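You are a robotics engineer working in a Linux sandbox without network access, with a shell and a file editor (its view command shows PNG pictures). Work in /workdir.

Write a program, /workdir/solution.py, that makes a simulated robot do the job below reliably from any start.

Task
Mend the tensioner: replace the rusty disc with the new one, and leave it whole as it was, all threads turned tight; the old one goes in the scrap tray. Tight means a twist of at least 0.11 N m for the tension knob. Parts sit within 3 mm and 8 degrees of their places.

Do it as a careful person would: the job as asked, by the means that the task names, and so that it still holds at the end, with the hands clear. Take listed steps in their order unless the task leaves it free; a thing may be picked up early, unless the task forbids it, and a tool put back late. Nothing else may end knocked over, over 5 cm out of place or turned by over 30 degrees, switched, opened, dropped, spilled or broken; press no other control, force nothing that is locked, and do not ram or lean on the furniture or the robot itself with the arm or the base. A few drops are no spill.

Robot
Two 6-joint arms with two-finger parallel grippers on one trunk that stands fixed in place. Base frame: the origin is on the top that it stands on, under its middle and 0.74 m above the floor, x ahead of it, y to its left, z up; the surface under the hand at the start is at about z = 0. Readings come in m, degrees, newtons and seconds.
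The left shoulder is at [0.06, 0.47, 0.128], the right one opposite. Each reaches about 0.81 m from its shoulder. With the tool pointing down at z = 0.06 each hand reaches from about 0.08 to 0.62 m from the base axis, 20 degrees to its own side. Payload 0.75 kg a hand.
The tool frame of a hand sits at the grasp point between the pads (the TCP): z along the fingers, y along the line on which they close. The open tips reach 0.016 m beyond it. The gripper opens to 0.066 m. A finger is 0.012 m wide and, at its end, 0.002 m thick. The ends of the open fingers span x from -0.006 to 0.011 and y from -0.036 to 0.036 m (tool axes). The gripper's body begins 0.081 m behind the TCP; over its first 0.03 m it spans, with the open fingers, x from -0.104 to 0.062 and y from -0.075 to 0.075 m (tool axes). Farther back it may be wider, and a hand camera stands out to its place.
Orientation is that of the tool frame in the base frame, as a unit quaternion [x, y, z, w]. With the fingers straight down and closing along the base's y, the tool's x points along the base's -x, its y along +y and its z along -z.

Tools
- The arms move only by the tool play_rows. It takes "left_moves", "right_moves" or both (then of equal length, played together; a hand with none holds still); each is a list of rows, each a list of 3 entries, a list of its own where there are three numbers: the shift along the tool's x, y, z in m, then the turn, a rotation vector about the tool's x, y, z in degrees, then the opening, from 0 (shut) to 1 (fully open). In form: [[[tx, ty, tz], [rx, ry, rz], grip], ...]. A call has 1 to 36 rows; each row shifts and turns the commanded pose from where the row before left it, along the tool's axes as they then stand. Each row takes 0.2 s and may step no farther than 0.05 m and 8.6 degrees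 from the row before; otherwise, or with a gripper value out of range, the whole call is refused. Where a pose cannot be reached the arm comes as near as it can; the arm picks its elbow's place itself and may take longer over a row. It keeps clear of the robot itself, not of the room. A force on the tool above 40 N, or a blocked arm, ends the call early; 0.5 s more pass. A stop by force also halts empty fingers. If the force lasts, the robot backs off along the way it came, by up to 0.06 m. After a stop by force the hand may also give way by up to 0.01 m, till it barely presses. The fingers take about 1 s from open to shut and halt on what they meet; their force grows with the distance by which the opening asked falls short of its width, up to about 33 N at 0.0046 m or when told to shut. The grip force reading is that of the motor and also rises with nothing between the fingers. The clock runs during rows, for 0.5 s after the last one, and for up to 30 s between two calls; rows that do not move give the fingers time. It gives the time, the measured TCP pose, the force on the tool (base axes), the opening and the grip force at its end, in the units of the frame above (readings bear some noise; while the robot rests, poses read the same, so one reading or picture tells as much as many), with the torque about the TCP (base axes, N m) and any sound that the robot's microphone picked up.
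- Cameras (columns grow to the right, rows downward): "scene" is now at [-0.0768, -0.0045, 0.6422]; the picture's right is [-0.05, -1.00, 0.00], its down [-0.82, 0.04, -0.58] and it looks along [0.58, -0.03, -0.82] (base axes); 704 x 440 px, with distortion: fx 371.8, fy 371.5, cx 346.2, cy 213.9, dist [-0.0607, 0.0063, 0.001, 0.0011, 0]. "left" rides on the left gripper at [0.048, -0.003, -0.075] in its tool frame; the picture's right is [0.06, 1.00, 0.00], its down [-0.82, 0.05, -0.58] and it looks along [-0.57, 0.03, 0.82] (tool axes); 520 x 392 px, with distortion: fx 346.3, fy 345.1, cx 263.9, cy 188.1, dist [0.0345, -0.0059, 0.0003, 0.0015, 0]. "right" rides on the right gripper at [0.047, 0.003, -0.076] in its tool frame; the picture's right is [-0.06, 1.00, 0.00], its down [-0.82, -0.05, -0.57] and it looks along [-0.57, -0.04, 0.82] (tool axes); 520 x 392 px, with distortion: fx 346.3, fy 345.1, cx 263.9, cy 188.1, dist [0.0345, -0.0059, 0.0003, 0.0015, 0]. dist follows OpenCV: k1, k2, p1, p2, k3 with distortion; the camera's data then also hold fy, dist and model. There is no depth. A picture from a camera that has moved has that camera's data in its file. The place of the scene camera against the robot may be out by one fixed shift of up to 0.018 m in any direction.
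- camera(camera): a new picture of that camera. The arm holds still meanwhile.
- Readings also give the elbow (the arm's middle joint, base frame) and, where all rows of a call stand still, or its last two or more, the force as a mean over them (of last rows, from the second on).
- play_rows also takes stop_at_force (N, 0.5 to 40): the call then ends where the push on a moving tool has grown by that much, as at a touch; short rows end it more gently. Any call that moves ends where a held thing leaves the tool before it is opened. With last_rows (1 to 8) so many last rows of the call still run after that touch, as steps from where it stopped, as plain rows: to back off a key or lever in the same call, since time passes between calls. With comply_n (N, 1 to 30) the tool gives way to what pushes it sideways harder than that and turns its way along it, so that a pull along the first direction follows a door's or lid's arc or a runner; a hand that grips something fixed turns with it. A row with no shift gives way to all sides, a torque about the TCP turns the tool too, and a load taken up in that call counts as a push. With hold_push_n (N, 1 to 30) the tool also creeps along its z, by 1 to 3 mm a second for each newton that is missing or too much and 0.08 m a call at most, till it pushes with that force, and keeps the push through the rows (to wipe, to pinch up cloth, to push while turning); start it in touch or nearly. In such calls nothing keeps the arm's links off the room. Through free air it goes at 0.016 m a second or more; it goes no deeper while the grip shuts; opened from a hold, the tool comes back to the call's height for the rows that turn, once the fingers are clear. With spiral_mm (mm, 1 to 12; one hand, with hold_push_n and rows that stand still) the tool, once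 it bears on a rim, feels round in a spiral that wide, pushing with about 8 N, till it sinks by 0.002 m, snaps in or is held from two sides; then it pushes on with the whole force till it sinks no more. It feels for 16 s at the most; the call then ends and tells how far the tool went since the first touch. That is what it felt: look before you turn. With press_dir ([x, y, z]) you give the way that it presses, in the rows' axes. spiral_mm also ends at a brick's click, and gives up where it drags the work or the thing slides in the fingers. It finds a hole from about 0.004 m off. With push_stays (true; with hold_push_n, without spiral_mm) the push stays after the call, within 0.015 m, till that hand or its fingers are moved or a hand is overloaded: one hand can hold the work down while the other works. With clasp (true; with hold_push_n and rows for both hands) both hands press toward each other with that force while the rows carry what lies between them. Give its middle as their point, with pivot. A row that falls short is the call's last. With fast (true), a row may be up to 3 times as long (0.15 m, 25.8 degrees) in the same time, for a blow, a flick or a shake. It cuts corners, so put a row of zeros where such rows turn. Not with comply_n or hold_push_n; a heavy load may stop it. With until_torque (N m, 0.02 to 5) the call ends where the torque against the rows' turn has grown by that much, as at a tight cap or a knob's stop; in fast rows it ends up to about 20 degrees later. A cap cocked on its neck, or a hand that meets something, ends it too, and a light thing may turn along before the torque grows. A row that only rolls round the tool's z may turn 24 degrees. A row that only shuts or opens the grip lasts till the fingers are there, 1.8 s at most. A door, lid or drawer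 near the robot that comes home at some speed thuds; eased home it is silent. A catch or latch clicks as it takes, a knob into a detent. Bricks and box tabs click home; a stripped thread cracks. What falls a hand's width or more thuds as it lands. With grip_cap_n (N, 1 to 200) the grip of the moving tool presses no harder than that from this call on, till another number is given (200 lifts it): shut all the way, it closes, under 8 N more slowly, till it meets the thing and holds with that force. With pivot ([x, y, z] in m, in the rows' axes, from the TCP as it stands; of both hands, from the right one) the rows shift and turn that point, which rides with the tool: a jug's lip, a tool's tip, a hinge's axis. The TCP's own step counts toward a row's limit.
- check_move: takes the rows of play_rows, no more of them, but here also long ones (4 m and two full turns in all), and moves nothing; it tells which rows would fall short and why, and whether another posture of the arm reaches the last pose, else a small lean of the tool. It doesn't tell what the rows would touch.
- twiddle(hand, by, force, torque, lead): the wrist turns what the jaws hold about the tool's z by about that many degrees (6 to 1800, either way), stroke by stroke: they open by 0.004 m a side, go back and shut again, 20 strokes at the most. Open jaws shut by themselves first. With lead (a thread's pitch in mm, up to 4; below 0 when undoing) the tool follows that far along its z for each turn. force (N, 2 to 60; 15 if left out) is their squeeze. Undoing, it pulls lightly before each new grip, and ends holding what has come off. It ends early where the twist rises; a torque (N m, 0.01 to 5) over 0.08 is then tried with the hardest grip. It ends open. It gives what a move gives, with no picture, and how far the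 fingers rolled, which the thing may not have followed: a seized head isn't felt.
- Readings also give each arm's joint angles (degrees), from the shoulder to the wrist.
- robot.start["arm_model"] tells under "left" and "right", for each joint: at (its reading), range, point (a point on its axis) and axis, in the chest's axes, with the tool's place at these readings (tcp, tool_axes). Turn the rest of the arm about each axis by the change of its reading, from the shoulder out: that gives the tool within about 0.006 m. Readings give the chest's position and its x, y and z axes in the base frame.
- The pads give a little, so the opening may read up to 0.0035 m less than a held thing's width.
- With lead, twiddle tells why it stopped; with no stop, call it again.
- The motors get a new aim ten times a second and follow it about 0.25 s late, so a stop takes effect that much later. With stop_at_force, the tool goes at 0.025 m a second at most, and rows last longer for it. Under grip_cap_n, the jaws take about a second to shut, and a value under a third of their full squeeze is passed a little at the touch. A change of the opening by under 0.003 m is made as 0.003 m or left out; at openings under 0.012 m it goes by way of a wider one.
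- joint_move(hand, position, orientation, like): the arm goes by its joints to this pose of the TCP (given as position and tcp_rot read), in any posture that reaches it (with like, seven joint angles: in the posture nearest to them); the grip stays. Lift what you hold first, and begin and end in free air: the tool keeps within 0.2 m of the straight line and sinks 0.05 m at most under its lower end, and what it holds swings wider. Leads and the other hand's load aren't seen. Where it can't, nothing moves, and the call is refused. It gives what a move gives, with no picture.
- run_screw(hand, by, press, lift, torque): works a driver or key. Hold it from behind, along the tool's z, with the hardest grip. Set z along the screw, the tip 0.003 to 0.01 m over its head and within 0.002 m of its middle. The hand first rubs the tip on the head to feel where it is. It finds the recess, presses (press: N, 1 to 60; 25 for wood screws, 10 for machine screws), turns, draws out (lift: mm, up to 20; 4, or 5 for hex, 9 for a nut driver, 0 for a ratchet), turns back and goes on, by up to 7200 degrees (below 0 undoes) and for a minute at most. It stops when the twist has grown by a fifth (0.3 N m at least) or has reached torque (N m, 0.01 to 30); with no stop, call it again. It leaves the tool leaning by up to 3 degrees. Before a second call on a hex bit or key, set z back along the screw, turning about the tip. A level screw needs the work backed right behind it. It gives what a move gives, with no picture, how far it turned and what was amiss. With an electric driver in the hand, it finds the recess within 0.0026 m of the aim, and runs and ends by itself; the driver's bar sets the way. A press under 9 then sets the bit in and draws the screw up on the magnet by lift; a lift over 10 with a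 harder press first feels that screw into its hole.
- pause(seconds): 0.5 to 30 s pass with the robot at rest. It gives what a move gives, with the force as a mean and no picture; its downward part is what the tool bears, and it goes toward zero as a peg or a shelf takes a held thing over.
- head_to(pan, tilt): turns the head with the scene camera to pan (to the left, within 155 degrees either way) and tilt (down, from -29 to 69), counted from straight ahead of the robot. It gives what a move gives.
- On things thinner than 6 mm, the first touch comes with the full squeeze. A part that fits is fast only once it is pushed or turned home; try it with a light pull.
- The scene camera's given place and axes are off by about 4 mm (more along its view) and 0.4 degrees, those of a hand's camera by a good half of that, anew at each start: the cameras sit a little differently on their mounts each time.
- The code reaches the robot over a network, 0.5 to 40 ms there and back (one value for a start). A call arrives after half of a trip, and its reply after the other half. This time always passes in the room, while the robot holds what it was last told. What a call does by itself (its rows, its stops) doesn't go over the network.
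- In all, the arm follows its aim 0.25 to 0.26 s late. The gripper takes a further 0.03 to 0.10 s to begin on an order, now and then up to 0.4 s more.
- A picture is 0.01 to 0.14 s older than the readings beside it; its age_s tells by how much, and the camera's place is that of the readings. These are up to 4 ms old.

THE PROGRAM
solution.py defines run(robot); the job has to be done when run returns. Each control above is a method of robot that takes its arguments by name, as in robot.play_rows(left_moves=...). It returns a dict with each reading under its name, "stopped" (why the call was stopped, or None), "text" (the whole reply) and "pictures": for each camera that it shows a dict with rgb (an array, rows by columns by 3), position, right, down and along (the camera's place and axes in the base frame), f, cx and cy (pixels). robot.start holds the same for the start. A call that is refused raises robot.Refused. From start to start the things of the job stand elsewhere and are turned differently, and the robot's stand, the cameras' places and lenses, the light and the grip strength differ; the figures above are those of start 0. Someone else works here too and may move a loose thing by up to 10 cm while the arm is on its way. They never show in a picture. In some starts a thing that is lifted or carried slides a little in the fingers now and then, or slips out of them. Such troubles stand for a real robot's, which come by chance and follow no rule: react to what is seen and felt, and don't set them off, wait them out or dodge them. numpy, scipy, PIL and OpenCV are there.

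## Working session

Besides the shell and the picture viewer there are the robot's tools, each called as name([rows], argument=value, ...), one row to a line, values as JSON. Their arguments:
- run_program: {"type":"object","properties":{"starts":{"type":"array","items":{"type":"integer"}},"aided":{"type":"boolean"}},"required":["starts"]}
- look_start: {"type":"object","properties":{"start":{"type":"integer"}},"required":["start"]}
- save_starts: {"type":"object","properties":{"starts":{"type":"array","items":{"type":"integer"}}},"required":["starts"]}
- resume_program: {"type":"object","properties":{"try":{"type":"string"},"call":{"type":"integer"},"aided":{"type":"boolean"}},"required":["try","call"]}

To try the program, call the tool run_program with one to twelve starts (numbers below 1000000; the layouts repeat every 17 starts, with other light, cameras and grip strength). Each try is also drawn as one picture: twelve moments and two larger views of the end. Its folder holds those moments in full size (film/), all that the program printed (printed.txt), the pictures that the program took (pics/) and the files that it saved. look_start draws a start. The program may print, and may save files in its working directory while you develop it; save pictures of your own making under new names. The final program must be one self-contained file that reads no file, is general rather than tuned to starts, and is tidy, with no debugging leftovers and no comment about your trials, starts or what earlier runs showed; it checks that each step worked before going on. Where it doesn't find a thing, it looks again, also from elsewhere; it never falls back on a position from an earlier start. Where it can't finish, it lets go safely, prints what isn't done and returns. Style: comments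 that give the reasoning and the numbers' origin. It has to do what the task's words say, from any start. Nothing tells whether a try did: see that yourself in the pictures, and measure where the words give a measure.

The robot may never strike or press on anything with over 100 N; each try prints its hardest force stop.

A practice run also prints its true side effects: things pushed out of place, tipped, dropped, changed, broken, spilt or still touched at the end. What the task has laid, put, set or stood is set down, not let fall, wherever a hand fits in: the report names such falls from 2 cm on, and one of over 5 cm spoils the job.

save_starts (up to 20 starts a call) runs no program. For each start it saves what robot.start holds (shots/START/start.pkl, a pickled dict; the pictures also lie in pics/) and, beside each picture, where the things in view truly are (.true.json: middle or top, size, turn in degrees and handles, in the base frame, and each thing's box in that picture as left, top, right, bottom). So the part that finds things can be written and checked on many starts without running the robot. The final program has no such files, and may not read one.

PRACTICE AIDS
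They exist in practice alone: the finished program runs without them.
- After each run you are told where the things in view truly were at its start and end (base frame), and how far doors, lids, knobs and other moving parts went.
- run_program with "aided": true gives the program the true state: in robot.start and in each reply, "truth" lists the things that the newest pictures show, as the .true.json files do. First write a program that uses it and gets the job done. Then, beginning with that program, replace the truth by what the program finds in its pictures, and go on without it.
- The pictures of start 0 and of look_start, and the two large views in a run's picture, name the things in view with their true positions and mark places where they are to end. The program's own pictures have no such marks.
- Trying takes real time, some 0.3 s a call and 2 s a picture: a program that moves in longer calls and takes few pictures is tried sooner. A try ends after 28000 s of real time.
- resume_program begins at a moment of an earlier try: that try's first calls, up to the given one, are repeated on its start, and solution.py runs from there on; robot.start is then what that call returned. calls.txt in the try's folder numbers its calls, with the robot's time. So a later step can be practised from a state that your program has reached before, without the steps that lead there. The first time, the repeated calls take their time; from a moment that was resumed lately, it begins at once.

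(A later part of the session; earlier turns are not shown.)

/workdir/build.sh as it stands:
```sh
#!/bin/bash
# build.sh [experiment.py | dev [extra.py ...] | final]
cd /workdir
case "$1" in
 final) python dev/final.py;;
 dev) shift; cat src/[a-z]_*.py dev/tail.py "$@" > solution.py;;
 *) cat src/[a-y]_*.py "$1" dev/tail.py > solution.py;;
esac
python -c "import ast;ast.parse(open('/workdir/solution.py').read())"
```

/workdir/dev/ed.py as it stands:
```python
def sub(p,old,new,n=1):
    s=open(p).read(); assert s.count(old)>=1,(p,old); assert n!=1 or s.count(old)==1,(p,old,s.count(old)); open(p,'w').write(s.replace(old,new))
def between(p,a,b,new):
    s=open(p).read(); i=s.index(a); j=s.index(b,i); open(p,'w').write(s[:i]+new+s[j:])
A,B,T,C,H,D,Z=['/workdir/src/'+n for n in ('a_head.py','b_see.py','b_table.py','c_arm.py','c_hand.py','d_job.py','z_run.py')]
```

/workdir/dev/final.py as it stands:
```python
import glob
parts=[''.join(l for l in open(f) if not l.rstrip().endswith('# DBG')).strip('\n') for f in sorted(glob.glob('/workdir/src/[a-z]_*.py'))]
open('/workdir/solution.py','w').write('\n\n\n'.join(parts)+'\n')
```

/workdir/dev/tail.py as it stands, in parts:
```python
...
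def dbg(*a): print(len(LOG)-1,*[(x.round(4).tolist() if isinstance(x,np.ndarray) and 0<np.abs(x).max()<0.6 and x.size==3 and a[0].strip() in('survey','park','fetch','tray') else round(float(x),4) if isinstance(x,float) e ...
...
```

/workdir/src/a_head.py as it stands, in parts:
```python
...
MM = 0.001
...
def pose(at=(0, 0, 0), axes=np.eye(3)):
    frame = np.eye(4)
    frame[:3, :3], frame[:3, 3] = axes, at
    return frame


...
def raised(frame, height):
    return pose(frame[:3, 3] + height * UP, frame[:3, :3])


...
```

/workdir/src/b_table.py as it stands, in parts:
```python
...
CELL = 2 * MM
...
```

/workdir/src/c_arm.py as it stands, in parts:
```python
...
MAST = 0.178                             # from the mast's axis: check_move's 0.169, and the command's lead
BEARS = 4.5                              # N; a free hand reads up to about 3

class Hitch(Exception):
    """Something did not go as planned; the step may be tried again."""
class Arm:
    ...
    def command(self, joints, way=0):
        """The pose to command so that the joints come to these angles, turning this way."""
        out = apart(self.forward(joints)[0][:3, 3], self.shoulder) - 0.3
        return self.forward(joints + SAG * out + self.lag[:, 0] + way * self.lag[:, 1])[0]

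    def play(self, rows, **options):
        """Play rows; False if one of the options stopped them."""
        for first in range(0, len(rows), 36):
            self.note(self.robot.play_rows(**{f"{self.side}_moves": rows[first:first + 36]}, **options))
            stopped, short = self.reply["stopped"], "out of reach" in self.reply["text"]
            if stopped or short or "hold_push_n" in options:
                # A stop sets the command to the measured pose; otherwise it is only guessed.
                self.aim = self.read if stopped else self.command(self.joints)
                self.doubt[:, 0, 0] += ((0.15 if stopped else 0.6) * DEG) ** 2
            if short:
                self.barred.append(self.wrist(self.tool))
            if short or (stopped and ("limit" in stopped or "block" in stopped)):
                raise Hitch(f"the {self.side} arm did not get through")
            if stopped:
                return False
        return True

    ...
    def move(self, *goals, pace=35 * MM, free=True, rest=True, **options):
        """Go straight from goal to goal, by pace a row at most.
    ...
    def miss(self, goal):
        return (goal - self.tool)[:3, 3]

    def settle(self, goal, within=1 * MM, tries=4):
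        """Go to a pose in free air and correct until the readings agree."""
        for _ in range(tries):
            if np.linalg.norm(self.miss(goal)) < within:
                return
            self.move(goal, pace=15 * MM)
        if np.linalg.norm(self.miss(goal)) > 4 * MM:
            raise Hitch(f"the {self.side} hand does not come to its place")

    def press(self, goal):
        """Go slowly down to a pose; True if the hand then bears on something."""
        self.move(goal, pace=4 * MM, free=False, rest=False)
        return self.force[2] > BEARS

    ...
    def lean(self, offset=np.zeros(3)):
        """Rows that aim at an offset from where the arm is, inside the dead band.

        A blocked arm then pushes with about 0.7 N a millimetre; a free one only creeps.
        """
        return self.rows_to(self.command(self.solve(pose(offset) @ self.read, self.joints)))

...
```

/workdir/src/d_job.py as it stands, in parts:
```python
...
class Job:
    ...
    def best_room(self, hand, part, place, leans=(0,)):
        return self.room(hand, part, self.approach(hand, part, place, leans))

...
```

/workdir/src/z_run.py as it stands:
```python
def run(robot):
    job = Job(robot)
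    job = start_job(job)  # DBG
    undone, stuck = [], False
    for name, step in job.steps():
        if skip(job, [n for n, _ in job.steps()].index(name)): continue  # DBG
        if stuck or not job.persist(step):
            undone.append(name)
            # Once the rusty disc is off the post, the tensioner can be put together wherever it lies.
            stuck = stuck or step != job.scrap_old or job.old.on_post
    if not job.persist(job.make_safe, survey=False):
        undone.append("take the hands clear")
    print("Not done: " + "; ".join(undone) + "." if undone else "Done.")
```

```bash
cd /workdir && grep -H "HITCH" runs/01[2-8]*/dbg.txt runs/020*/dbg.txt | cut -c1-140; echo; grep -h HITCH runs/019*/dbg.txt | cut -d' ' -f3- | sort | uniq -c | sort -rn; cat dev/drop.py
```

```text
runs/012_start0/dbg.txt:274 HITCH the right arm did not get through
runs/012_start0/dbg.txt:275 HITCH the right arm did not get through
runs/012_start0/dbg.txt:276 HITCH the right arm did not get through
runs/012_start0/dbg.txt:277 HITCH the right arm did not get through
runs/012_start0/dbg.txt:278 HITCH the right arm did not get through
runs/012_start0/dbg.txt:279 HITCH the right arm did not get through
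runs/012_start1/dbg.txt:113 HITCH the left arm did not get through
runs/012_start1/dbg.txt:114 HITCH the left arm did not get through
runs/012_start1/dbg.txt:115 HITCH the left arm did not get through
runs/012_start1/dbg.txt:125 HITCH the left arm did not get through
runs/012_start1/dbg.txt:137 HITCH the left arm did not get through
runs/012_start1/dbg.txt:138 HITCH the left arm did not get through
runs/012_start13/dbg.txt:105 HITCH the tensioner is not where it was
runs/012_start13/dbg.txt:118 HITCH the tensioner is not where it was
runs/012_start13/dbg.txt:216 HITCH the knob is not where it was
runs/012_start13/dbg.txt:252 HITCH the knob slipped
runs/012_start13/dbg.txt:400 HITCH the knob slipped
runs/012_start13/dbg.txt:434 HITCH the knob slipped
runs/012_start13/dbg.txt:466 HITCH the knob slipped
runs/012_start13/dbg.txt:516 HITCH the knob slipped
runs/012_start13/dbg.txt:620 HITCH the knob slipped
runs/012_start13/dbg.txt:660 HITCH the knob slipped
runs/012_start14/dbg.txt:111 HITCH the tensioner is not where it was
runs/012_start14/dbg.txt:124 HITCH the tensioner is not where it was
runs/012_start14/dbg.txt:137 HITCH the tensioner is not where it was
runs/012_start14/dbg.txt:150 HITCH the tensioner is not where it was
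runs/012_start14/dbg.txt:163 HITCH the tensioner is not where it was
runs/012_start14/dbg.txt:176 HITCH the tensioner is not where it was
runs/012_start4/dbg.txt:104 HITCH the tensioner is not where it was
runs/012_start4/dbg.txt:117 HITCH the tensioner is not where it was
runs/012_start4/dbg.txt:130 HITCH the tensioner is not where it was
runs/012_start4/dbg.txt:143 HITCH the tensioner is not where it was
runs/012_start4/dbg.txt:156 HITCH the tensioner is not where it was
runs/012_start4/dbg.txt:169 HITCH the tensioner is not where it was
runs/012_start5/dbg.txt:142 HITCH there is no room for the rusty disc
runs/012_start5/dbg.txt:245 HITCH the tray is not where it was
runs/012_start5/dbg.txt:280 HITCH the tray is not where it was
runs/012_start5/dbg.txt:314 HITCH the tray is not where it was
runs/012_start5/dbg.txt:348 HITCH the tray is not where it was
runs/012_start5/dbg.txt:383 HITCH the tray is not where it was
runs/012_start6/dbg.txt:103 HITCH the tensioner is not where it was
runs/012_start6/dbg.txt:116 HITCH the tensioner is not where it was
runs/012_start6/dbg.txt:129 HITCH the tensioner is not where it was
runs/012_start6/dbg.txt:142 HITCH the tensioner is not where it was
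runs/012_start6/dbg.txt:155 HITCH the tensioner is not where it was
runs/012_start6/dbg.txt:168 HITCH the tensioner is not where it was
runs/012_start7/dbg.txt:121 HITCH the tensioner is not where it was
runs/012_start7/dbg.txt:134 HITCH the tensioner is not where it was
runs/012_start7/dbg.txt:147 HITCH the tensioner is not where it was
runs/012_start7/dbg.txt:160 HITCH the tensioner is not where it was
runs/012_start7/dbg.txt:173 HITCH the tensioner is not where it was
runs/012_start7/dbg.txt:186 HITCH the tensioner is not where it was
runs/014_start1/dbg.txt:105 HITCH the rusty disc slipped
runs/014_start1/dbg.txt:116 HITCH the rusty disc is not in sight
runs/014_start1/dbg.txt:125 HITCH the rusty disc is not in sight
runs/014_start1/dbg.txt:134 HITCH the rusty disc is not in sight
runs/014_start1/dbg.txt:143 HITCH the rusty disc is not in sight
runs/014_start1/dbg.txt:152 HITCH the rusty disc is not in sight
runs/014_start2/dbg.txt:91 HITCH the rusty disc slipped
runs/014_start5/dbg.txt:108 HITCH the rusty disc is not where it was
runs/014_start5/dbg.txt:127 HITCH the rusty disc is not where it was
runs/014_start5/dbg.txt:146 HITCH the rusty disc is not where it was
runs/014_start5/dbg.txt:165 HITCH the rusty disc is not where it was
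runs/014_start5/dbg.txt:185 HITCH the rusty disc is not where it was
runs/014_start5/dbg.txt:205 HITCH the rusty disc is not where it was
runs/014_start6/dbg.txt:121 HITCH the left arm did not get through
runs/014_start6/dbg.txt:122 HITCH the left arm did not get through
runs/014_start6/dbg.txt:133 HITCH the left arm did not get through
runs/014_start6/dbg.txt:134 HITCH the left arm did not get through
runs/014_start6/dbg.txt:135 HITCH the left arm did not get through
runs/014_start6/dbg.txt:145 HITCH the left arm did not get through
runs/016_start102/dbg.txt:96 HITCH the rusty disc slipped
runs/018_start204/dbg.txt:171 HITCH the knob is not where it was
runs/018_start208/dbg.txt:84 HITCH the rusty disc slipped
runs/018_start208/dbg.txt:200 HITCH the knob is not where it was
runs/018_start209/dbg.txt:191 HITCH the knob is not where it was
runs/018_start211/dbg.txt:174 HITCH the new disc sticks on the post
runs/018_start212/dbg.txt:123 HITCH the rusty disc slipped
runs/018_start212/dbg.txt:138 HITCH the rusty disc lies too close to something
runs/018_start212/dbg.txt:152 HITCH the rusty disc lies too close to something
runs/018_start212/dbg.txt:166 HITCH the rusty disc lies too close to something
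runs/018_start212/dbg.txt:180 HITCH the rusty disc lies too close to something
runs/018_start212/dbg.txt:194 HITCH the rusty disc lies too close to something
runs/018_start213/dbg.txt:115 HITCH the two discs do not part
runs/020_start400/dbg.txt:120 HITCH the two discs do not part
runs/020_start409/dbg.txt:228 HITCH the right hand does not come to its place
runs/020_start416/dbg.txt:96 HITCH the right hand does not come to its place

     11 the rusty disc slipped
      9 the knob slipped
      7 the new disc slipped
      7 the knob is not on the post
      6 the spring cup is not where it was
      6 the knob cannot be got at
      5 the spring cup slipped
      5 the new disc is not between the jaws
      5 the new disc cannot be got at
      4 the spring cup is not in sight or not in reach
      4 the rusty disc is not on the post
      4 the rusty disc is not between the jaws
      4 the new disc is not in sight or not in reach
      3 the right arm did not get through
      2 the rusty disc is not where it was
      1 the tensioner is not where it was
      1 the rusty disc is not in sight or not in reach
      1 the right hand does not come to its place
      1 the new disc is not where it was
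# practice only: let parts fall at random moments of a carry
_RNG=[None]; _DUE=[None]; _N={}
def _arm(hand):
    if _RNG[0] is None: _RNG[0]=np.random.default_rng(int(hand.robot.start['pictures']['scene']['rgb'].sum())%100000)
    name=hand.held.name
    _DUE[0]=hand.reply['time']+_RNG[0].uniform(1.5,11) if _RNG[0].random()<DROP_P.get(name,0) and _N.get(name,0)<2 else None
_grip=Hand.grip
def grip(self,part,frame,force=GRIP):
    _DUE[0]=None; _grip(self,part,frame,force)
    if not (part.name=='knob' and part.on_post): _arm(self)
Hand.grip=grip
_fast=Job.is_fast
def is_fast(self):
    f=_fast(self)
    if not f: _arm(self.right)
    return f
Job.is_fast=is_fast
_play=Hand.play
def play(self,rows,**o):
    if self.held and _DUE[0] and not o and self.reply['time']+0.2*len(rows)>_DUE[0]:
        k=max(int((_DUE[0]-self.reply['time'])/0.2),0); _DUE[0]=None; part=self.held; _N[part.name]=_N.get(part.name,0)+1
        for sh,rv,g in reversed(rows[k+4:]): self.aim=self.aim@inv(pose(sh,turn(*np.radians(rv))))
        wide=(2*part.radius+4*MM)/FULL_OPENING
        rows=rows[:k]+[[a,b,wide] for a,b,_ in rows[k:k+4]]+[[[0,0,0],[0,0,0],wide]]*2+[[[0,0,0],[0,0,0],0]]*2
        try: return _play(self,rows)
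        finally: dbg('DROP',part.name,self.side,'at',(self.tool[:3,3]-TIP*UP).round(3).tolist(),'post',JOB[0].on_post(0)[:2,3].round(3).tolist())
    return _play(self,rows,**o)
Hand.play=play
DROP_P={'knob':0.5,'spring cup':0.25,'rusty disc':0.5,'new disc':0.6}
```

```bash
cd /workdir && cat > /tmp/e3.py <<'EOF'
from ed import *
between(C,'    def settle(self','    def press(self','''    def settle(self, goal, within=1 * MM, tries=4):
        """Go to a pose in free air and correct until the readings agree. After some tries, 3 mm will do."""
        for tolerance in [within] * tries + [3 * MM] * 4:
            if np.linalg.norm(self.miss(goal)) < tolerance:
                return
            self.move(goal, pace=15 * MM)
        raise Hitch(f"the {self.side} hand does not come to its place")

''')
sub(C,'''                # A stop sets the command to the measured pose; otherwise it is only guessed.
                self.aim = self.read if stopped else self.command(self.joints)
''','''                # A stop sets the command to the measured pose; otherwise it is guessed from the push.
                self.aim = self.read if stopped else raised(self.command(self.joints), -self.force[2] / STIFFNESS)
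''')
sub(C,'''BEARS = 4.5 ''','''STIFFNESS = 0.7 / MM                     # N/m: how hard a blocked hand pushes for its command's lead
BEARS = 4.5 ''')
sub(C,'''        """Rows that aim at an offset from where the arm is, inside the dead band.

        A blocked arm then pushes with about 0.7 N a millimetre; a free one only creeps.
        """
''','''        """Rows that aim at an offset inside the dead band: a blocked arm then pushes, a free one only creeps."""
''')
EOF
PYTHONPATH=dev python /tmp/e3.py; cat > dev/shift.py <<'EOF'
# practice only: wrong beliefs, as if things had been moved
_RNG=[None]; _DONE=set()
def _off(job):
    if _RNG[0] is None: _RNG[0]=np.random.default_rng(int(job.robot.start['pictures']['scene']['rgb'].sum())%100000)
    a=_RNG[0].uniform(0,2*np.pi); return _RNG[0].uniform(0.02,0.1)*np.array([np.cos(a),np.sin(a),0])
_bring=Job.bring
def bring(self,part,hand,put):
    if not part.on_post and part.name not in _DONE and not part.lost:
        _DONE.add(part.name)
        for _ in range(50):
            o=_off(self); p=pose(o)@part.place
            if self.best_room(hand,part,p)>4*MM: part.place=p; dbg('SHIFT',part.name,o/MM); break
    if part.on_post and part is self.cup and 'deck' not in _DONE:
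        _DONE.add('deck'); o=_off(self); self.deck=pose(o)@self.deck; dbg('SHIFT deck',o/MM)
    return _bring(self,part,hand,put)
Job.bring=bring
_scrap=Job.scrap
def scrap(self,hand):
    if 'tray' not in _DONE:
        _DONE.add('tray'); o=_off(self); o[1]=abs(o[1]); self.tray=np.roll(self.tray,np.rint(o[:2]/CELL).astype(int),(0,1)); dbg('SHIFT tray',o/MM)
    return _scrap(self,hand)
Job.scrap=scrap
EOF
./build.sh dev dev/shift.py
```

```text
(no output)
```

run_program(starts=[500,501,502,503,504,505,508,509], aided=true)

```text
start 500: the program ran to its end; ended at 533 s after 347 calls; force stops 0; side effects: none; picture: runs/021_start500/film.png
truly, at the start (base frame, m): tensioner deck middle [0.274, -0.092, 0.055], turned -86.0 degrees; disc middle [0.269, -0.002, 0.058], turned -86.0 degrees; disc middle [0.269, -0.002, 0.062], turned -86.0 degrees; spring cup middle [0.27, -0.002, 0.067], turned -86.0 degrees; tension spring middle [0.271, -0.002, 0.075], turned -86.0 degrees; disc middle [0.273, -0.062, 0.058], turned -86.0 degrees; disc middle [0.273, -0.062, 0.062], turned -86.0 degrees; spring cup middle [0.274, -0.062, 0.067], turned -86.0 degrees; tension spring middle [0.275, -0.062, 0.075], turned -86.0 degrees; disc middle [0.277, -0.121, 0.058], turned -86.0 degrees; new disc middle [0.235, -0.222, 0.023], turned 87.0 degrees; spring cup middle [0.278, -0.121, 0.067], turned -86.0 degrees; tension spring middle [0.279, -0.121, 0.075], turned -86.0 degrees; disc middle [0.28, -0.182, 0.058], turned -86.0 degrees; disc middle [0.281, -0.182, 0.062], turned -86.0 degrees; spring cup middle [0.282, -0.182, 0.067], turned -86.0 degrees
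truly, at the end (base frame, m): tensioner deck middle [0.282, -0.068, 0.051], turned -81.0 degrees; disc middle [0.268, 0.021, 0.053], turned -81.0 degrees; disc middle [0.268, 0.021, 0.057], turned -81.0 degrees; spring cup middle [0.268, 0.021, 0.062], turned -81.0 degrees; disc middle [0.278, -0.038, 0.053], turned -81.0 degrees; disc middle [0.278, -0.038, 0.057], turned -81.0 degrees; spring cup middle [0.278, -0.038, 0.062], turned -81.0 degrees; disc middle [0.287, -0.097, 0.053], turned -82.0 degrees; new disc middle [0.288, -0.097, 0.057], turned 81.0 degrees; spring cup middle [0.288, -0.097, 0.062], turned -81.0 degrees; disc middle [0.297, -0.157, 0.053], turned -81.0 degrees; disc middle [0.297, -0.157, 0.057], turned -81.0 degrees; spring cup middle [0.297, -0.157, 0.062], turned -81.0 degrees; tension spring middle [0.297, -0.157, 0.071], turned -81.0 degrees; tension knob middle [0.268, 0.021, 0.09], turned -81.0 degrees; tension knob middle [0.278, -0.038, 0.09], turned -81.0 degrees
Hitch: the tensioner is not where it was.
Hitch: the new disc is not where it was.
Hitch: the spring cup is not where it was.
Hitch: the knob is not where it was.
Done.
calls 348 real 1227

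start 501: the program ran to its end; ended at 619 s after 389 calls; force stops 0; side effects: none; picture: runs/021_start501/film.png
truly, at the start (base frame, m): tensioner deck middle [0.315, -0.041, 0.059], turned -90.0 degrees; disc middle [0.315, 0.049, 0.068], turned -90.0 degrees; disc middle [0.315, 0.048, 0.072], turned -90.0 degrees; spring cup middle [0.315, 0.048, 0.078], turned -90.0 degrees; tension spring middle [0.315, 0.047, 0.086], turned -90.0 degrees; disc middle [0.315, -0.011, 0.064], turned -90.0 degrees; disc middle [0.315, -0.011, 0.068], turned -90.0 degrees; spring cup middle [0.315, -0.012, 0.073], turned -90.0 degrees; tension spring middle [0.315, -0.012, 0.082], turned -90.0 degrees; disc middle [0.315, -0.071, 0.059], turned -90.0 degrees; new disc middle [0.277, -0.289, 0.021], turned 90.0 degrees; spring cup middle [0.315, -0.072, 0.069], turned -90.0 degrees; tension spring middle [0.315, -0.072, 0.077], turned -90.0 degrees; disc middle [0.315, -0.13, 0.055], turned -90.0 degrees; disc middle [0.315, -0.131, 0.059], turned -90.0 degrees; spring cup middle [0.315, -0.131, 0.064], turned -90.0 degrees
truly, at the end (base frame, m): tensioner deck middle [0.314, -0.043, 0.06], turned -90.0 degrees; disc middle [0.313, 0.046, 0.069], turned -90.0 degrees; disc middle [0.313, 0.046, 0.073], turned -90.0 degrees; spring cup middle [0.313, 0.046, 0.078], turned -90.0 degrees; disc middle [0.314, -0.013, 0.064], turned -90.0 degrees; disc middle [0.314, -0.014, 0.068], turned -90.0 degrees; spring cup middle [0.314, -0.014, 0.073], turned -90.0 degrees; disc middle [0.314, -0.073, 0.059], turned -72.0 degrees; new disc middle [0.341, -0.063, 0.048], turned 105.0 degrees; spring cup middle [0.408, -0.118, 0.015], turned -90.0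 degrees; tension spring middle [0.407, -0.119, 0.023], turned -90.0 degrees; disc middle [0.314, -0.133, 0.055], turned -90.0 degrees; disc middle [0.314, -0.133, 0.059], turned -90.0 degrees; spring cup middle [0.314, -0.133, 0.064], turned -90.0 degrees; tension knob middle [0.313, 0.043, 0.106], turned -90.0 degrees; tension knob middle [0.314, -0.017, 0.101], turned -90.0 degrees
Hitch: the tensioner is not where it was.
Hitch: the rusty disc slipped.
Hitch: the rusty disc is not in sight or not in reach.
Hitch: the rusty disc is not in sight or not in reach.
Hitch: the rusty disc is not in sight or not in reach.
Hitch: the rusty disc is not in sight or not in reach.
Hitch: the rusty disc is not in sight or not in reach.
Hitch: the new disc is not where it was.
Hitch: the new disc sticks on the post.
Hitch: the new disc is not between the jaws.
Hitch: the new disc is not between the jaws.
Hitch: the new disc is not in sight or not in reach.
Hitch: the new disc is not between the jaws.
Not done: put the rusty disc in the tray; put the new disc on; put the cup and spring back; put the knob back and tighten it.
calls 390 real 1156

start 502: the program ran to its end; ended at 671 s after 456 calls; force stops 0; side effects: none; picture: runs/021_start502/film.png
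truly, at the start (base frame, m): tensioner deck middle [0.265, -0.09, 0.051], turned -90.0 degrees; disc middle [0.265, 0.0, 0.053], turned -90.0 degrees; disc middle [0.265, 0.0, 0.057], turned -90.0 degrees; spring cup middle [0.265, 0.0, 0.062], turned -90.0 degrees; disc middle [0.265, -0.06, 0.053], turned -90.0 degrees; disc middle [0.265, -0.06, 0.057], turned -90.0 degrees; spring cup middle [0.265, -0.06, 0.062], turned -90.0 degrees; disc middle [0.265, -0.12, 0.053], turned -90.0 degrees; new disc middle [0.184, -0.271, 0.021], turned 85.0 degrees; spring cup middle [0.265, -0.12, 0.062], turned -90.0 degrees; disc middle [0.265, -0.18, 0.053], turned -90.0 degrees; disc middle [0.265, -0.18, 0.057], turned -90.0 degrees; spring cup middle [0.265, -0.18, 0.062], turned -90.0 degrees; tension knob middle [0.265, 0.0, 0.09], turned -90.0 degrees; tension knob middle [0.265, -0.06, 0.09], turned -90.0 degrees; tension knob middle [0.265, -0.12, 0.09], turned -90.0 degrees
truly, at the end (base frame, m): tensioner deck middle [0.273, -0.084, 0.051], turned -88.0 degrees; disc middle [0.269, 0.006, 0.053], turned -87.0 degrees; disc middle [0.269, 0.006, 0.057], turned -88.0 degrees; spring cup middle [0.269, 0.006, 0.062], turned -87.0 degrees; disc middle [0.271, -0.054, 0.053], turned -88.0 degrees; disc middle [0.271, -0.054, 0.057], turned -87.0 degrees; spring cup middle [0.271, -0.054, 0.062], turned -88.0 degrees; disc middle [0.274, -0.114, 0.053], turned -85.0 degrees; new disc middle [0.274, -0.114, 0.057], turned 73.0 degrees; spring cup middle [0.274, -0.114, 0.062], turned -89.0 degrees; disc middle [0.277, -0.174, 0.053], turned -87.0 degrees; disc middle [0.277, -0.174, 0.057], turned -88.0 degrees; spring cup middle [0.277, -0.174, 0.062], turned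 -87.0 degrees; tension knob middle [0.269, 0.006, 0.09], turned -87.0 degrees; tension knob middle [0.271, -0.054, 0.09], turned -87.0 degrees; tension knob middle [0.274, -0.114, 0.09], turned 132.0 degrees
Hitch: the tensioner is not where it was.
Hitch: the tray is not where it was.
Hitch: the rusty disc slipped.
Hitch: the rusty disc is not where it was.
Hitch: the new disc is not where it was.
Hitch: the spring cup is not where it was.
Hitch: the right arm did not get through.
Hitch: the knob is not where it was.
Hitch: the tensioner is not where it was.
Done.
calls 457 real 1488

start 503: the program ran to its end; ended at 622 s after 385 calls; force stops 0; side effects: none; picture: runs/021_start503/film.png
truly, at the start (base frame, m): tensioner deck middle [0.215, -0.04, 0.051], turned -90.0 degrees; disc middle [0.215, 0.05, 0.053], turned -90.0 degrees; disc middle [0.215, 0.05, 0.057], turned -90.0 degrees; spring cup middle [0.215, 0.05, 0.062], turned -90.0 degrees; disc middle [0.215, -0.01, 0.053], turned -90.0 degrees; disc middle [0.215, -0.01, 0.057], turned -90.0 degrees; spring cup middle [0.215, -0.01, 0.062], turned -90.0 degrees; disc middle [0.215, -0.07, 0.053], turned -90.0 degrees; new disc middle [0.165, -0.244, 0.021], turned 89.0 degrees; spring cup middle [0.215, -0.07, 0.062], turned -90.0 degrees; disc middle [0.215, -0.13, 0.053], turned -90.0 degrees; disc middle [0.215, -0.13, 0.057], turned -90.0 degrees; spring cup middle [0.215, -0.13, 0.062], turned -90.0 degrees; tension knob middle [0.215, 0.05, 0.09], turned -90.0 degrees; tension knob middle [0.215, -0.01, 0.09], turned -90.0 degrees; tension knob middle [0.215, -0.07, 0.09], turned -90.0 degrees
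truly, at the end (base frame, m): tensioner deck middle [0.216, -0.04, 0.051], turned -90.0 degrees; disc middle [0.216, 0.05, 0.053], turned -90.0 degrees; disc middle [0.216, 0.05, 0.057], turned -90.0 degrees; spring cup middle [0.216, 0.05, 0.062], turned -90.0 degrees; disc middle [0.216, -0.01, 0.053], turned -90.0 degrees; disc middle [0.216, -0.01, 0.057], turned -90.0 degrees; spring cup middle [0.216, -0.01, 0.062], turned -90.0 degrees; new disc middle [0.216, -0.069, 0.057], turned 89.0 degrees; spring cup middle [0.217, -0.07, 0.062], turned -90.0 degrees; disc middle [0.217, -0.13, 0.053], turned -90.0 degrees; disc middle [0.217, -0.13, 0.057], turned -90.0 degrees; spring cup middle [0.217, -0.13, 0.062], turned -90.0 degrees; tension knob middle [0.216, 0.05, 0.09], turned -90.0 degrees; tension knob middle [0.216, -0.01, 0.09], turned -90.0 degrees; tension knob middle [0.216, -0.07, 0.09], turned 173.0 degrees; tension knob middle [0.217, -0.13, 0.09], turned -90.0 degrees
Hitch: the tensioner is not where it was.
Hitch: the rusty disc slipped.
Hitch: the rusty disc is not where it was.
Hitch: the spring cup is not where it was.
Hitch: the knob is not where it was.
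Done.
calls 386 real 1302

start 504: the program ran to its end; ended at 369 s after 238 calls; force stops 0; side effects: none; picture: runs/021_start504/film.png
truly, at the start (base frame, m): tensioner deck middle [0.215, -0.04, 0.051], turned -90.0 degrees; disc middle [0.215, 0.05, 0.057], turned -90.0 degrees; spring cup middle [0.215, 0.05, 0.062], turned -90.0 degrees; disc middle [0.215, -0.01, 0.053], turned -90.0 degrees; disc middle [0.215, -0.01, 0.057], turned -90.0 degrees; spring cup middle [0.215, -0.01, 0.062], turned -90.0 degrees; disc middle [0.215, -0.07, 0.053], turned -90.0 degrees; new disc middle [0.161, -0.261, 0.021], turned 90.0 degrees; spring cup middle [0.215, -0.07, 0.062], turned -90.0 degrees; disc middle [0.215, -0.13, 0.053], turned -90.0 degrees; disc middle [0.215, -0.13, 0.057], turned -90.0 degrees; spring cup middle [0.215, -0.13, 0.062], turned -90.0 degrees; tension knob middle [0.215, 0.05, 0.09], turned -90.0 degrees; tension knob middle [0.215, -0.01, 0.09], turned -90.0 degrees; tension knob middle [0.215, -0.07, 0.09], turned -90.0 degrees; tension knob middle [0.215, -0.13, 0.09], turned -90.0 degrees
truly, at the end (base frame, m): tensioner deck middle [0.215, -0.04, 0.051], turned -90.0 degrees; disc middle [0.215, 0.05, 0.053], turned -90.0 degrees; disc middle [0.215, 0.05, 0.057], turned -90.0 degrees; spring cup middle [0.215, 0.05, 0.062], turned -90.0 degrees; disc middle [0.215, -0.01, 0.057], turned -90.0 degrees; spring cup middle [0.215, -0.01, 0.062], turned -90.0 degrees; disc middle [0.215, -0.069, 0.053], turned -90.0 degrees; new disc middle [0.161, -0.261, 0.021], turned 90.0 degrees; spring cup middle [0.309, -0.067, 0.015], turned -60.0 degrees; tension spring middle [0.309, -0.067, 0.023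], turned -60.0 degrees; disc middle [0.215, -0.13, 0.057], turned -90.0 degrees; spring cup middle [0.215, -0.13, 0.062], turned -90.0 degrees; tension knob middle [0.215, 0.05, 0.09], turned -90.0 degrees; tension knob middle [0.215, -0.01, 0.09], turned -90.0 degrees; tension knob middle [0.3, -0.118, 0.018], turned -172.0 degrees; tension knob middle [0.215, -0.13, 0.09], turned -90.0 degrees
Hitch: the tensioner is not where it was.
Hitch: the tray is not where it was.
Hitch: the rusty disc is not where it was.
Hitch: the right arm did not get through.
Hitch: the right arm did not get through.
Hitch: the right arm did not get through.
Hitch: the right arm did not get through.
Hitch: the right arm did not get through.
Hitch: the right arm did not get through.
Not done: put the new disc on; put the cup and spring back; put the knob back and tighten it.
calls 239 real 730

start 505: the program ran to its end; ended at 616 s after 399 calls; force stops 0; side effects: none; picture: runs/021_start505/film.png
truly, at the start (base frame, m): tensioner deck middle [0.315, -0.04, 0.051], turned -90.0 degrees; disc middle [0.315, 0.05, 0.053], turned -90.0 degrees; disc middle [0.315, 0.05, 0.057], turned -90.0 degrees; spring cup middle [0.315, 0.05, 0.062], turned -90.0 degrees; disc middle [0.315, -0.01, 0.053], turned -90.0 degrees; disc middle [0.315, -0.01, 0.057], turned -90.0 degrees; spring cup middle [0.315, -0.01, 0.062], turned -90.0 degrees; tension spring middle [0.315, -0.01, 0.071], turned -90.0 degrees; disc middle [0.315, -0.07, 0.053], turned -90.0 degrees; new disc middle [0.221, -0.257, 0.021], turned 84.0 degrees; spring cup middle [0.315, -0.07, 0.062], turned -90.0 degrees; tension spring middle [0.315, -0.07, 0.071], turned -90.0 degrees; disc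 middle [0.315, -0.13, 0.053], turned -90.0 degrees; disc middle [0.315, -0.13, 0.057], turned -90.0 degrees; spring cup middle [0.315, -0.13, 0.062], turned -90.0 degrees; tension spring middle [0.315, -0.13, 0.071], turned -90.0 degrees
truly, at the end (base frame, m): tensioner deck middle [0.315, -0.04, 0.051], turned -90.0 degrees; disc middle [0.315, 0.05, 0.057], turned -90.0 degrees; spring cup middle [0.315, 0.05, 0.062], turned -90.0 degrees; disc middle [0.315, -0.01, 0.057], turned -90.0 degrees; spring cup middle [0.315, -0.01, 0.062], turned -90.0 degrees; new disc middle [0.315, -0.07, 0.057], turned 80.0 degrees; spring cup middle [0.315, -0.07, 0.062], turned -88.0 degrees; disc middle [0.315, -0.13, 0.057], turned -90.0 degrees; spring cup middle [0.315, -0.13, 0.062], turned -90.0 degrees; tension knob middle [0.315, 0.05, 0.09], turned -90.0 degrees; tension knob middle [0.315, -0.01, 0.09], turned -90.0 degrees; tension knob middle [0.315, -0.07, 0.09], turned 137.0 degrees; tension knob middle [0.315, -0.13, 0.09], turned -90.0 degrees; rusty disc middle [0.294, 0.154, 0.015], turned 1.0 degrees; scrap tray top [0.294, 0.154, 0.013], turned -96.0 degrees; yellow t-shirt middle [0.459, 0.465, 0.036], its own corners (two of the hem, then the upper outer ends) [[0.455, 0.544, 0.005], [0.463, 0.472, 0.005], [0.361, 0.416, 0.005], [0.536, 0.52, 0.005]], the middle of its top edge [0.436, 0.381, 0.009], 21% lying open
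Hitch: the tensioner is not where it was.
Hitch: the tray is not where it was.
Hitch: the rusty disc is not where it was.
Hitch: the new disc is not where it was.
Hitch: the spring cup is not where it was.
Hitch: the knob is not where it was.
Done.
calls 400 real 1258

start 508: the program ran to its end; ended at 575 s after 377 calls; force stops 1, the hardest at 47 N; side effects: none; picture: runs/021_start508/film.png
truly, at the start (base frame, m): tensioner deck middle [0.265, -0.09, 0.051], turned -90.0 degrees; disc middle [0.265, 0.0, 0.053], turned -90.0 degrees; disc middle [0.265, 0.0, 0.057], turned -90.0 degrees; spring cup middle [0.265, 0.0, 0.062], turned -90.0 degrees; tension spring middle [0.265, 0.0, 0.071], turned -90.0 degrees; disc middle [0.265, -0.06, 0.053], turned -90.0 degrees; disc middle [0.265, -0.06, 0.057], turned -90.0 degrees; spring cup middle [0.265, -0.06, 0.062], turned -90.0 degrees; tension spring middle [0.265, -0.06, 0.071], turned -90.0 degrees; disc middle [0.265, -0.12, 0.053], turned -90.0 degrees; new disc middle [0.227, -0.234, 0.021], turned 91.0 degrees; spring cup middle [0.265, -0.12, 0.062], turned -90.0 degrees; disc middle [0.265, -0.18, 0.053], turned -90.0 degrees; disc middle [0.265, -0.18, 0.057], turned -90.0 degrees; spring cup middle [0.265, -0.18, 0.062], turned -90.0 degrees; tension knob middle [0.265, 0.0, 0.09], turned -90.0 degrees
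truly, at the end (base frame, m): tensioner deck middle [0.265, -0.09, 0.051], turned -90.0 degrees; disc middle [0.265, 0.0, 0.053], turned -90.0 degrees; disc middle [0.265, 0.0, 0.057], turned -90.0 degrees; spring cup middle [0.265, 0.0, 0.062], turned -90.0 degrees; disc middle [0.265, -0.06, 0.053], turned -90.0 degrees; disc middle [0.265, -0.06, 0.057], turned -90.0 degrees; spring cup middle [0.265, -0.06, 0.062], turned -90.0 degrees; disc middle [0.264, -0.12, 0.053], turned -90.0 degrees; new disc middle [0.265, -0.12, 0.057], turned 0.0 degrees; spring cup middle [0.265, -0.12, 0.062], turned -88.0 degrees; disc middle [0.265, -0.18, 0.053], turned -90.0 degrees; disc middle [0.265, -0.18, 0.057], turned -90.0 degrees; spring cup middle [0.265, -0.18, 0.062], turned -90.0 degrees; tension spring middle [0.265, -0.18, 0.071], turned -90.0 degrees; tension knob middle [0.265, 0.0, 0.09], turned -90.0 degrees; tension knob middle [0.265, -0.06, 0.09], turned -90.0 degrees
Hitch: the tensioner is not where it was.
Hitch: the left arm did not get through.
Hitch: the rusty disc is not where it was.
Hitch: the new disc is not where it was.
Hitch: the spring cup is not where it was.
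Hitch: the knob is not where it was.
Done.
calls 378 real 1278

start 509: the program ran to its end; ended at 501 s after 330 calls; force stops 0; side effects: none; picture: runs/021_start509/film.png
truly, at the start (base frame, m): tensioner deck middle [0.315, -0.09, 0.051], turned -90.0 degrees; disc middle [0.315, 0.0, 0.053], turned -90.0 degrees; disc middle [0.315, 0.0, 0.057], turned -90.0 degrees; spring cup middle [0.315, 0.0, 0.062], turned -90.0 degrees; disc middle [0.315, -0.06, 0.053], turned -90.0 degrees; disc middle [0.315, -0.06, 0.057], turned -90.0 degrees; spring cup middle [0.315, -0.06, 0.062], turned -90.0 degrees; tension spring middle [0.315, -0.06, 0.071], turned -90.0 degrees; disc middle [0.315, -0.12, 0.053], turned -90.0 degrees; new disc middle [0.281, -0.281, 0.021], turned 94.0 degrees; spring cup middle [0.315, -0.12, 0.062], turned -90.0 degrees; tension spring middle [0.315, -0.12, 0.071], turned -90.0 degrees; disc middle [0.315, -0.18, 0.053], turned -90.0 degrees; disc middle [0.315, -0.18, 0.057], turned -90.0 degrees; spring cup middle [0.315, -0.18, 0.062], turned -90.0 degrees; tension spring middle [0.315, -0.18, 0.071], turned -90.0 degrees
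truly, at the end (base frame, m): tensioner deck middle [0.315, -0.09, 0.051], turned -90.0 degrees; disc middle [0.315, 0.0, 0.053], turned -90.0 degrees; disc middle [0.315, 0.0, 0.057], turned -90.0 degrees; spring cup middle [0.315, 0.0, 0.062], turned -90.0 degrees; disc middle [0.315, -0.06, 0.053], turned -90.0 degrees; disc middle [0.315, -0.06, 0.057], turned -90.0 degrees; spring cup middle [0.315, -0.06, 0.062], turned -90.0 degrees; disc middle [0.315, -0.12, 0.053], turned -90.0 degrees; new disc middle [0.315, -0.121, 0.057], turned 92.0 degrees; spring cup middle [0.315, -0.12, 0.062], turned -91.0 degrees; disc middle [0.315, -0.18, 0.053], turned -90.0 degrees; disc middle [0.315, -0.18, 0.057], turned -90.0 degrees; spring cup middle [0.315, -0.18, 0.062], turned -90.0 degrees; tension spring middle [0.315, -0.18, 0.071], turned -90.0 degrees; tension knob middle [0.315, 0.0, 0.09], turned -90.0 degrees; tension knob middle [0.315, -0.06, 0.09], turned -90.0 degrees
Hitch: the tensioner is not where it was.
Hitch: the new disc is not where it was.
Hitch: the spring cup is not where it was.
Hitch: the knob is not where it was.
Done.
calls 331 real 1194
```

```bash
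cd /workdir && for s in 501 502 503; do echo == $s; grep -B12 -A1 "HITCH the rusty disc slipped" runs/021_start$s/dbg.txt | cut -c1-200; done; echo == 504; sed -n '/step 5/,$p' runs/021_start504/dbg.txt | cut -c1-260 | head -24; echo == 508; grep -B7 "HITCH the left" runs/021_start508/dbg.txt | cut -c1-260;  echo == 502; grep -B7 -A12 "HITCH the right arm" runs/021_start502/dbg.txt | cut -c1-260
```

```text
== 501
141        move l 5 [-0.27 -0.05 -0.64] F [ 1.6 -3.7  0.6] 
142   seen rusty disc 9.315 [0.18 0.1  0.04] 48 1.0
143        move l 4 [ 0.71 -0.45 -0.8 ] F [-1.2  2.3 -0.3] 
144        move l 5 [ 1.11  0.55 -1.2 ] F [0.6 0.7 6.7] *
145   touch [0.91 0.85 0.3 ] F [ 1.5 -1.8  1.7]
147   grip rusty disc 236.1 [ 1.11  0.95 -0.2 ] w 0.0285 F [ 1.1 -1.5  0.3]
148        move l 8 [ 0.4 -1.8  4.7] F [ 0.   2.9 -1.6] *
149   in hand [ 4.21  0.   15.04] [ 4.26 -0.09 14.28] 32 0.94
149 SHIFT tray [28.3  33.94  0.  ]
150        move l 35 [1.12 2.48 0.32] F [ 2.2 -1.7 -0.3] 
151   tray [0.336, 0.166, 0.013] 1.3785 0.014 0.8108
152        move l 8 [ 0.22  1.68 -5.88] F [-2.3  2.4 13.7] 
153 HITCH the rusty disc slipped
155        move l 15 [ 1.3  -0.48  6.23] F [-0.1  0.7  0.3] *
== 502
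140   grip rusty disc 214.1 [-2.99 -1.51 -1.18] w 0.0294 F [ 0.  -0.2  0.3]
141        move l 8 [-0.9 -1.3  2.3] F [-1.8  1.3 -1.2] *
142   in hand [ 6.3   0.   16.02] [ 5.22  0.03 15.64] 36 1.0
142 SHIFT tray [63.84 32.57  0.  ]
143        move l 28 [-0.62  1.23 -2.19] F [-1.   0.3 -0.2] 
144   tray [0.3155, 0.173, 0.013] -0.7058 0.0163 0.25
144 HITCH the tray is not where it was
145        move l 9 [0.3  0.3  0.55] F [ 0.4 -1.1 -0.5] *
145   park rusty disc [0.334, 0.12, 0.009] 29.2942
146        move l 11 [-1.38 -0.84 -0.59] F [ 1.2 -1.9  0.9] 
147   in hand [ 5.22  0.03 15.64] [ 5.19  0.06 16.38] 34 1.0
148 !! play_rows 229.9 ['stopped in row 6 (left hand): the held thing left the tool; the commanded pose is now the measured one']
148 HITCH the rusty disc slipped
150        move l 13 [ 2.3   1.2  -3.95] F [ 0.8 -1.2 -0.9] *
== 503
121        move l 6 [-0.93  1.03 -0.41] F [ 1.  -2.1 -0.3] 
122   seen rusty disc 9.4843 [ 0.37 -0.38 -0.56] 48 1.0
123        move l 4 [-0.15  0.75 -0.47] F [ 2.1 -2.8  0.4] 
124        move l 5 [ 0.05 -0.35 -1.87] F [-0.7  1.3  5.8] *
125   touch [-0.05 -0.35 -0.37] F [ 0.8 -1.   3.1]
127   grip rusty disc 207.6 [ 0.05 -0.35 -0.87] w 0.0295 F [ 1.2 -2.4  1.4]
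128        move l 8 [ 0.5 -1.1  4.9] F [ 1.3 -2.7  0.2] *
129   in hand [ 3.26  0.   15.72] [ 3.7   0.01 15.52] 34 1.0
129 SHIFT tray [ 6.7 33.9  0. ]
130        move l 21 [ 0.05 -0.61  0.11] F [0.  1.1 0.1] 
131   tray [0.204, 0.21, 0.013] -0.3114 0.0162 0.8421
132 !! play_rows 216.6 ['stopped in row 8 (left hand): the held thing left the tool; the commanded pose is now the measured one']
132 HITCH the rusty disc slipped
134        move l 13 [-0.4 -0.1  3.4] F [-0.6 -0.5 -0.6] *
== 504
185 === step 5 288.5
185 SHIFT new disc [-87.13  14.97   0.  ]
186        move l 10 [ 0.3  -0.9   0.38] F [ 0.2 -0.9  0.5] *
187        move l 12 [ 3.26  0.02 -0.67] F [-1.5 -0.1 -2.4] 
187   fetch new disc right [0.0769, -0.249, 0.019] 0.1852 0.0 0.0771
188 !! play_rows 296.7 ["right hand out of reach, approached as far as the arm can: row 10 (row 10: the arm would meet the robot's body; short by 0.02 m and 0.0 degrees)"]
188 HITCH the right arm did not get through
189        move r 11 [-1.9  -1.6   2.55] F [1.  1.9 0.8] 
191        move r 17 [ 1.38  2.72 -1.8 ] F [-0.9 -0.7 -1. ] 
192   skew right [ 1.75  0.92 -0.58] [ 0.    0.   -0.95] [1.28 0.13 0.29] [0. 0. 0. 0.]
193        move r 5 [ 3.21 -0.02 -0.7 ] F [-0.4 -0.2 -0.6] 
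194   skew right [ 1.56  1.15 -0.74] [ 0.  0. -1.] [ 0.92 -0.    0.06] [0. 0. 0. 0.]
195        move r 5 [ 0.19 -0.34  0.45] F [-0.3  0.2 -0.7] 
196   skew right [ 1.78  0.92 -0.81] [ 0.    0.   -0.42] [ 0.83 -0.36 -0.58] [0. 0. 0. 0.]
196   survey [0.2194, -0.0432, 0.009] [0.0, 0.0, 0.2116] new [0.0769, -0.249, 0.019]
196   fetch new disc right [0.0769, -0.249, 0.019] 0.2116 0.0 0.0276
197 !! play_rows 309.1 ["right hand out of reach, approached as far as the arm can: row 6 (row 6: the arm would meet the robot's body; short by 0.026 m and 0.0 degrees)"]
197 HITCH the right arm did not get through
198        move r 13 [-5.8  -0.3   0.02] F [1.5 1.1 1. ] 
201        move r 17 [ 9.88  2.69 -6.23] F [0.9 1.5 1.3] 
202   skew right [ 1.73  0.99 -0.66] [ 0.    0.   -0.94] [-2.13  1.74  0.52] [0. 0. 0. 0.]
203        move r 5 [ 4.47 -0.6  -2.81] F [ 0.2  1.2 -0.2] 
204   skew right [ 1.59  1.2  -0.91] [ 0.   0.  -0.9] [-2.78  1.31 -0.04] [0. 0. 0. 0.]
205        move r 5 [ 1.41  1.8  -1.55] F [-0.9 -1.4 -0.9] 
== 508
122        move l 8 [-1.2  0.3  0.8] F [ 1.4 -1.5 -0.2] *
123   in hand [ 4.41  0.   15.94] [ 4.42  0.05 15.22] 35 1.0
123 SHIFT tray [29.17 36.33  0.  ]
124        move l 30 [-0.89  1.38 -0.95] F [ 0.6 -0.4 -1.5] 
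125   tray [0.2796, 0.2262, 0.013] 0.5292 0.0159 0.85
126        move l 8 [-2.79  1.98 -7.45] F [-1.   1.2 13.9] 
127 !! play_rows 201.7 ['stopped in row 7 (left hand): the force on the tool passed its limit at 47 N (the readings are from after the stop); the commanded pose is now the mea']
127 HITCH the left arm did not get through
== 502
297   seated spring cup 36.9036 36.0
299        move r 9 [ 0.7   2.49 -1.1 ] F [ 1.1  0.3 -0.9] 
300   spring 2.5300584
300 === step 7 444.0
300 SHIFT knob [-71.99  43.89   0.  ]
300   fetch knob right [0.1227, -0.1355, 0.0098] -60.87 0.0 0.0049
301 !! play_rows 447.0 ["right hand out of reach, approached as far as the arm can: row 12 (row 12: the arm would meet the robot's body; short by 0.006 m and 3.0 degrees)"]
301 HITCH the right arm did not get through
302        move r 15 [-2.9   4.5  -2.24] F [-0.1  0.4  0.3] 
304        move r 15 [ 6.73  1.43 -3.39] F [-0.9 -0.2 -0.3] 
305   skew right [ 0.52 -2.78  2.94] [0.   0.   0.47] [ 0.08  0.27 -0.63] [0. 0. 0. 0.]
306        move r 5 [ 4.42 -0.43 -2.52] F [0.3 1.4 0.9] 
307   skew right [ 0.35 -2.74  3.12] [0.   0.   0.31] [ 0.35 -0.37  0.16] [0. 0. 0. 0.]
308        move r 5 [2.1  2.49 0.14] F [-0.6 -1.4 -0.3] 
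309   skew right [ 0.21 -2.88  3.26] [ 0.    0.   -0.08] [0.05 0.14 0.4 ] [0. 0. 0. 0.]
309   survey [0.2618, -0.0986, 0.009] [0.0, 0.0, -0.2537] new [0.1825, -0.2761, 0.0202]
309   fetch knob right [0.1227, -0.1355, 0.0098] 87.7463 10.0 0.0094
310        move r 21 [-3.17 -1.18 -6.44] F [0.5 2.1 0.4] 
311   seen knob 9.8121 [0. 0. 0.] 0 0.0
311 HITCH the knob is not where it was
```

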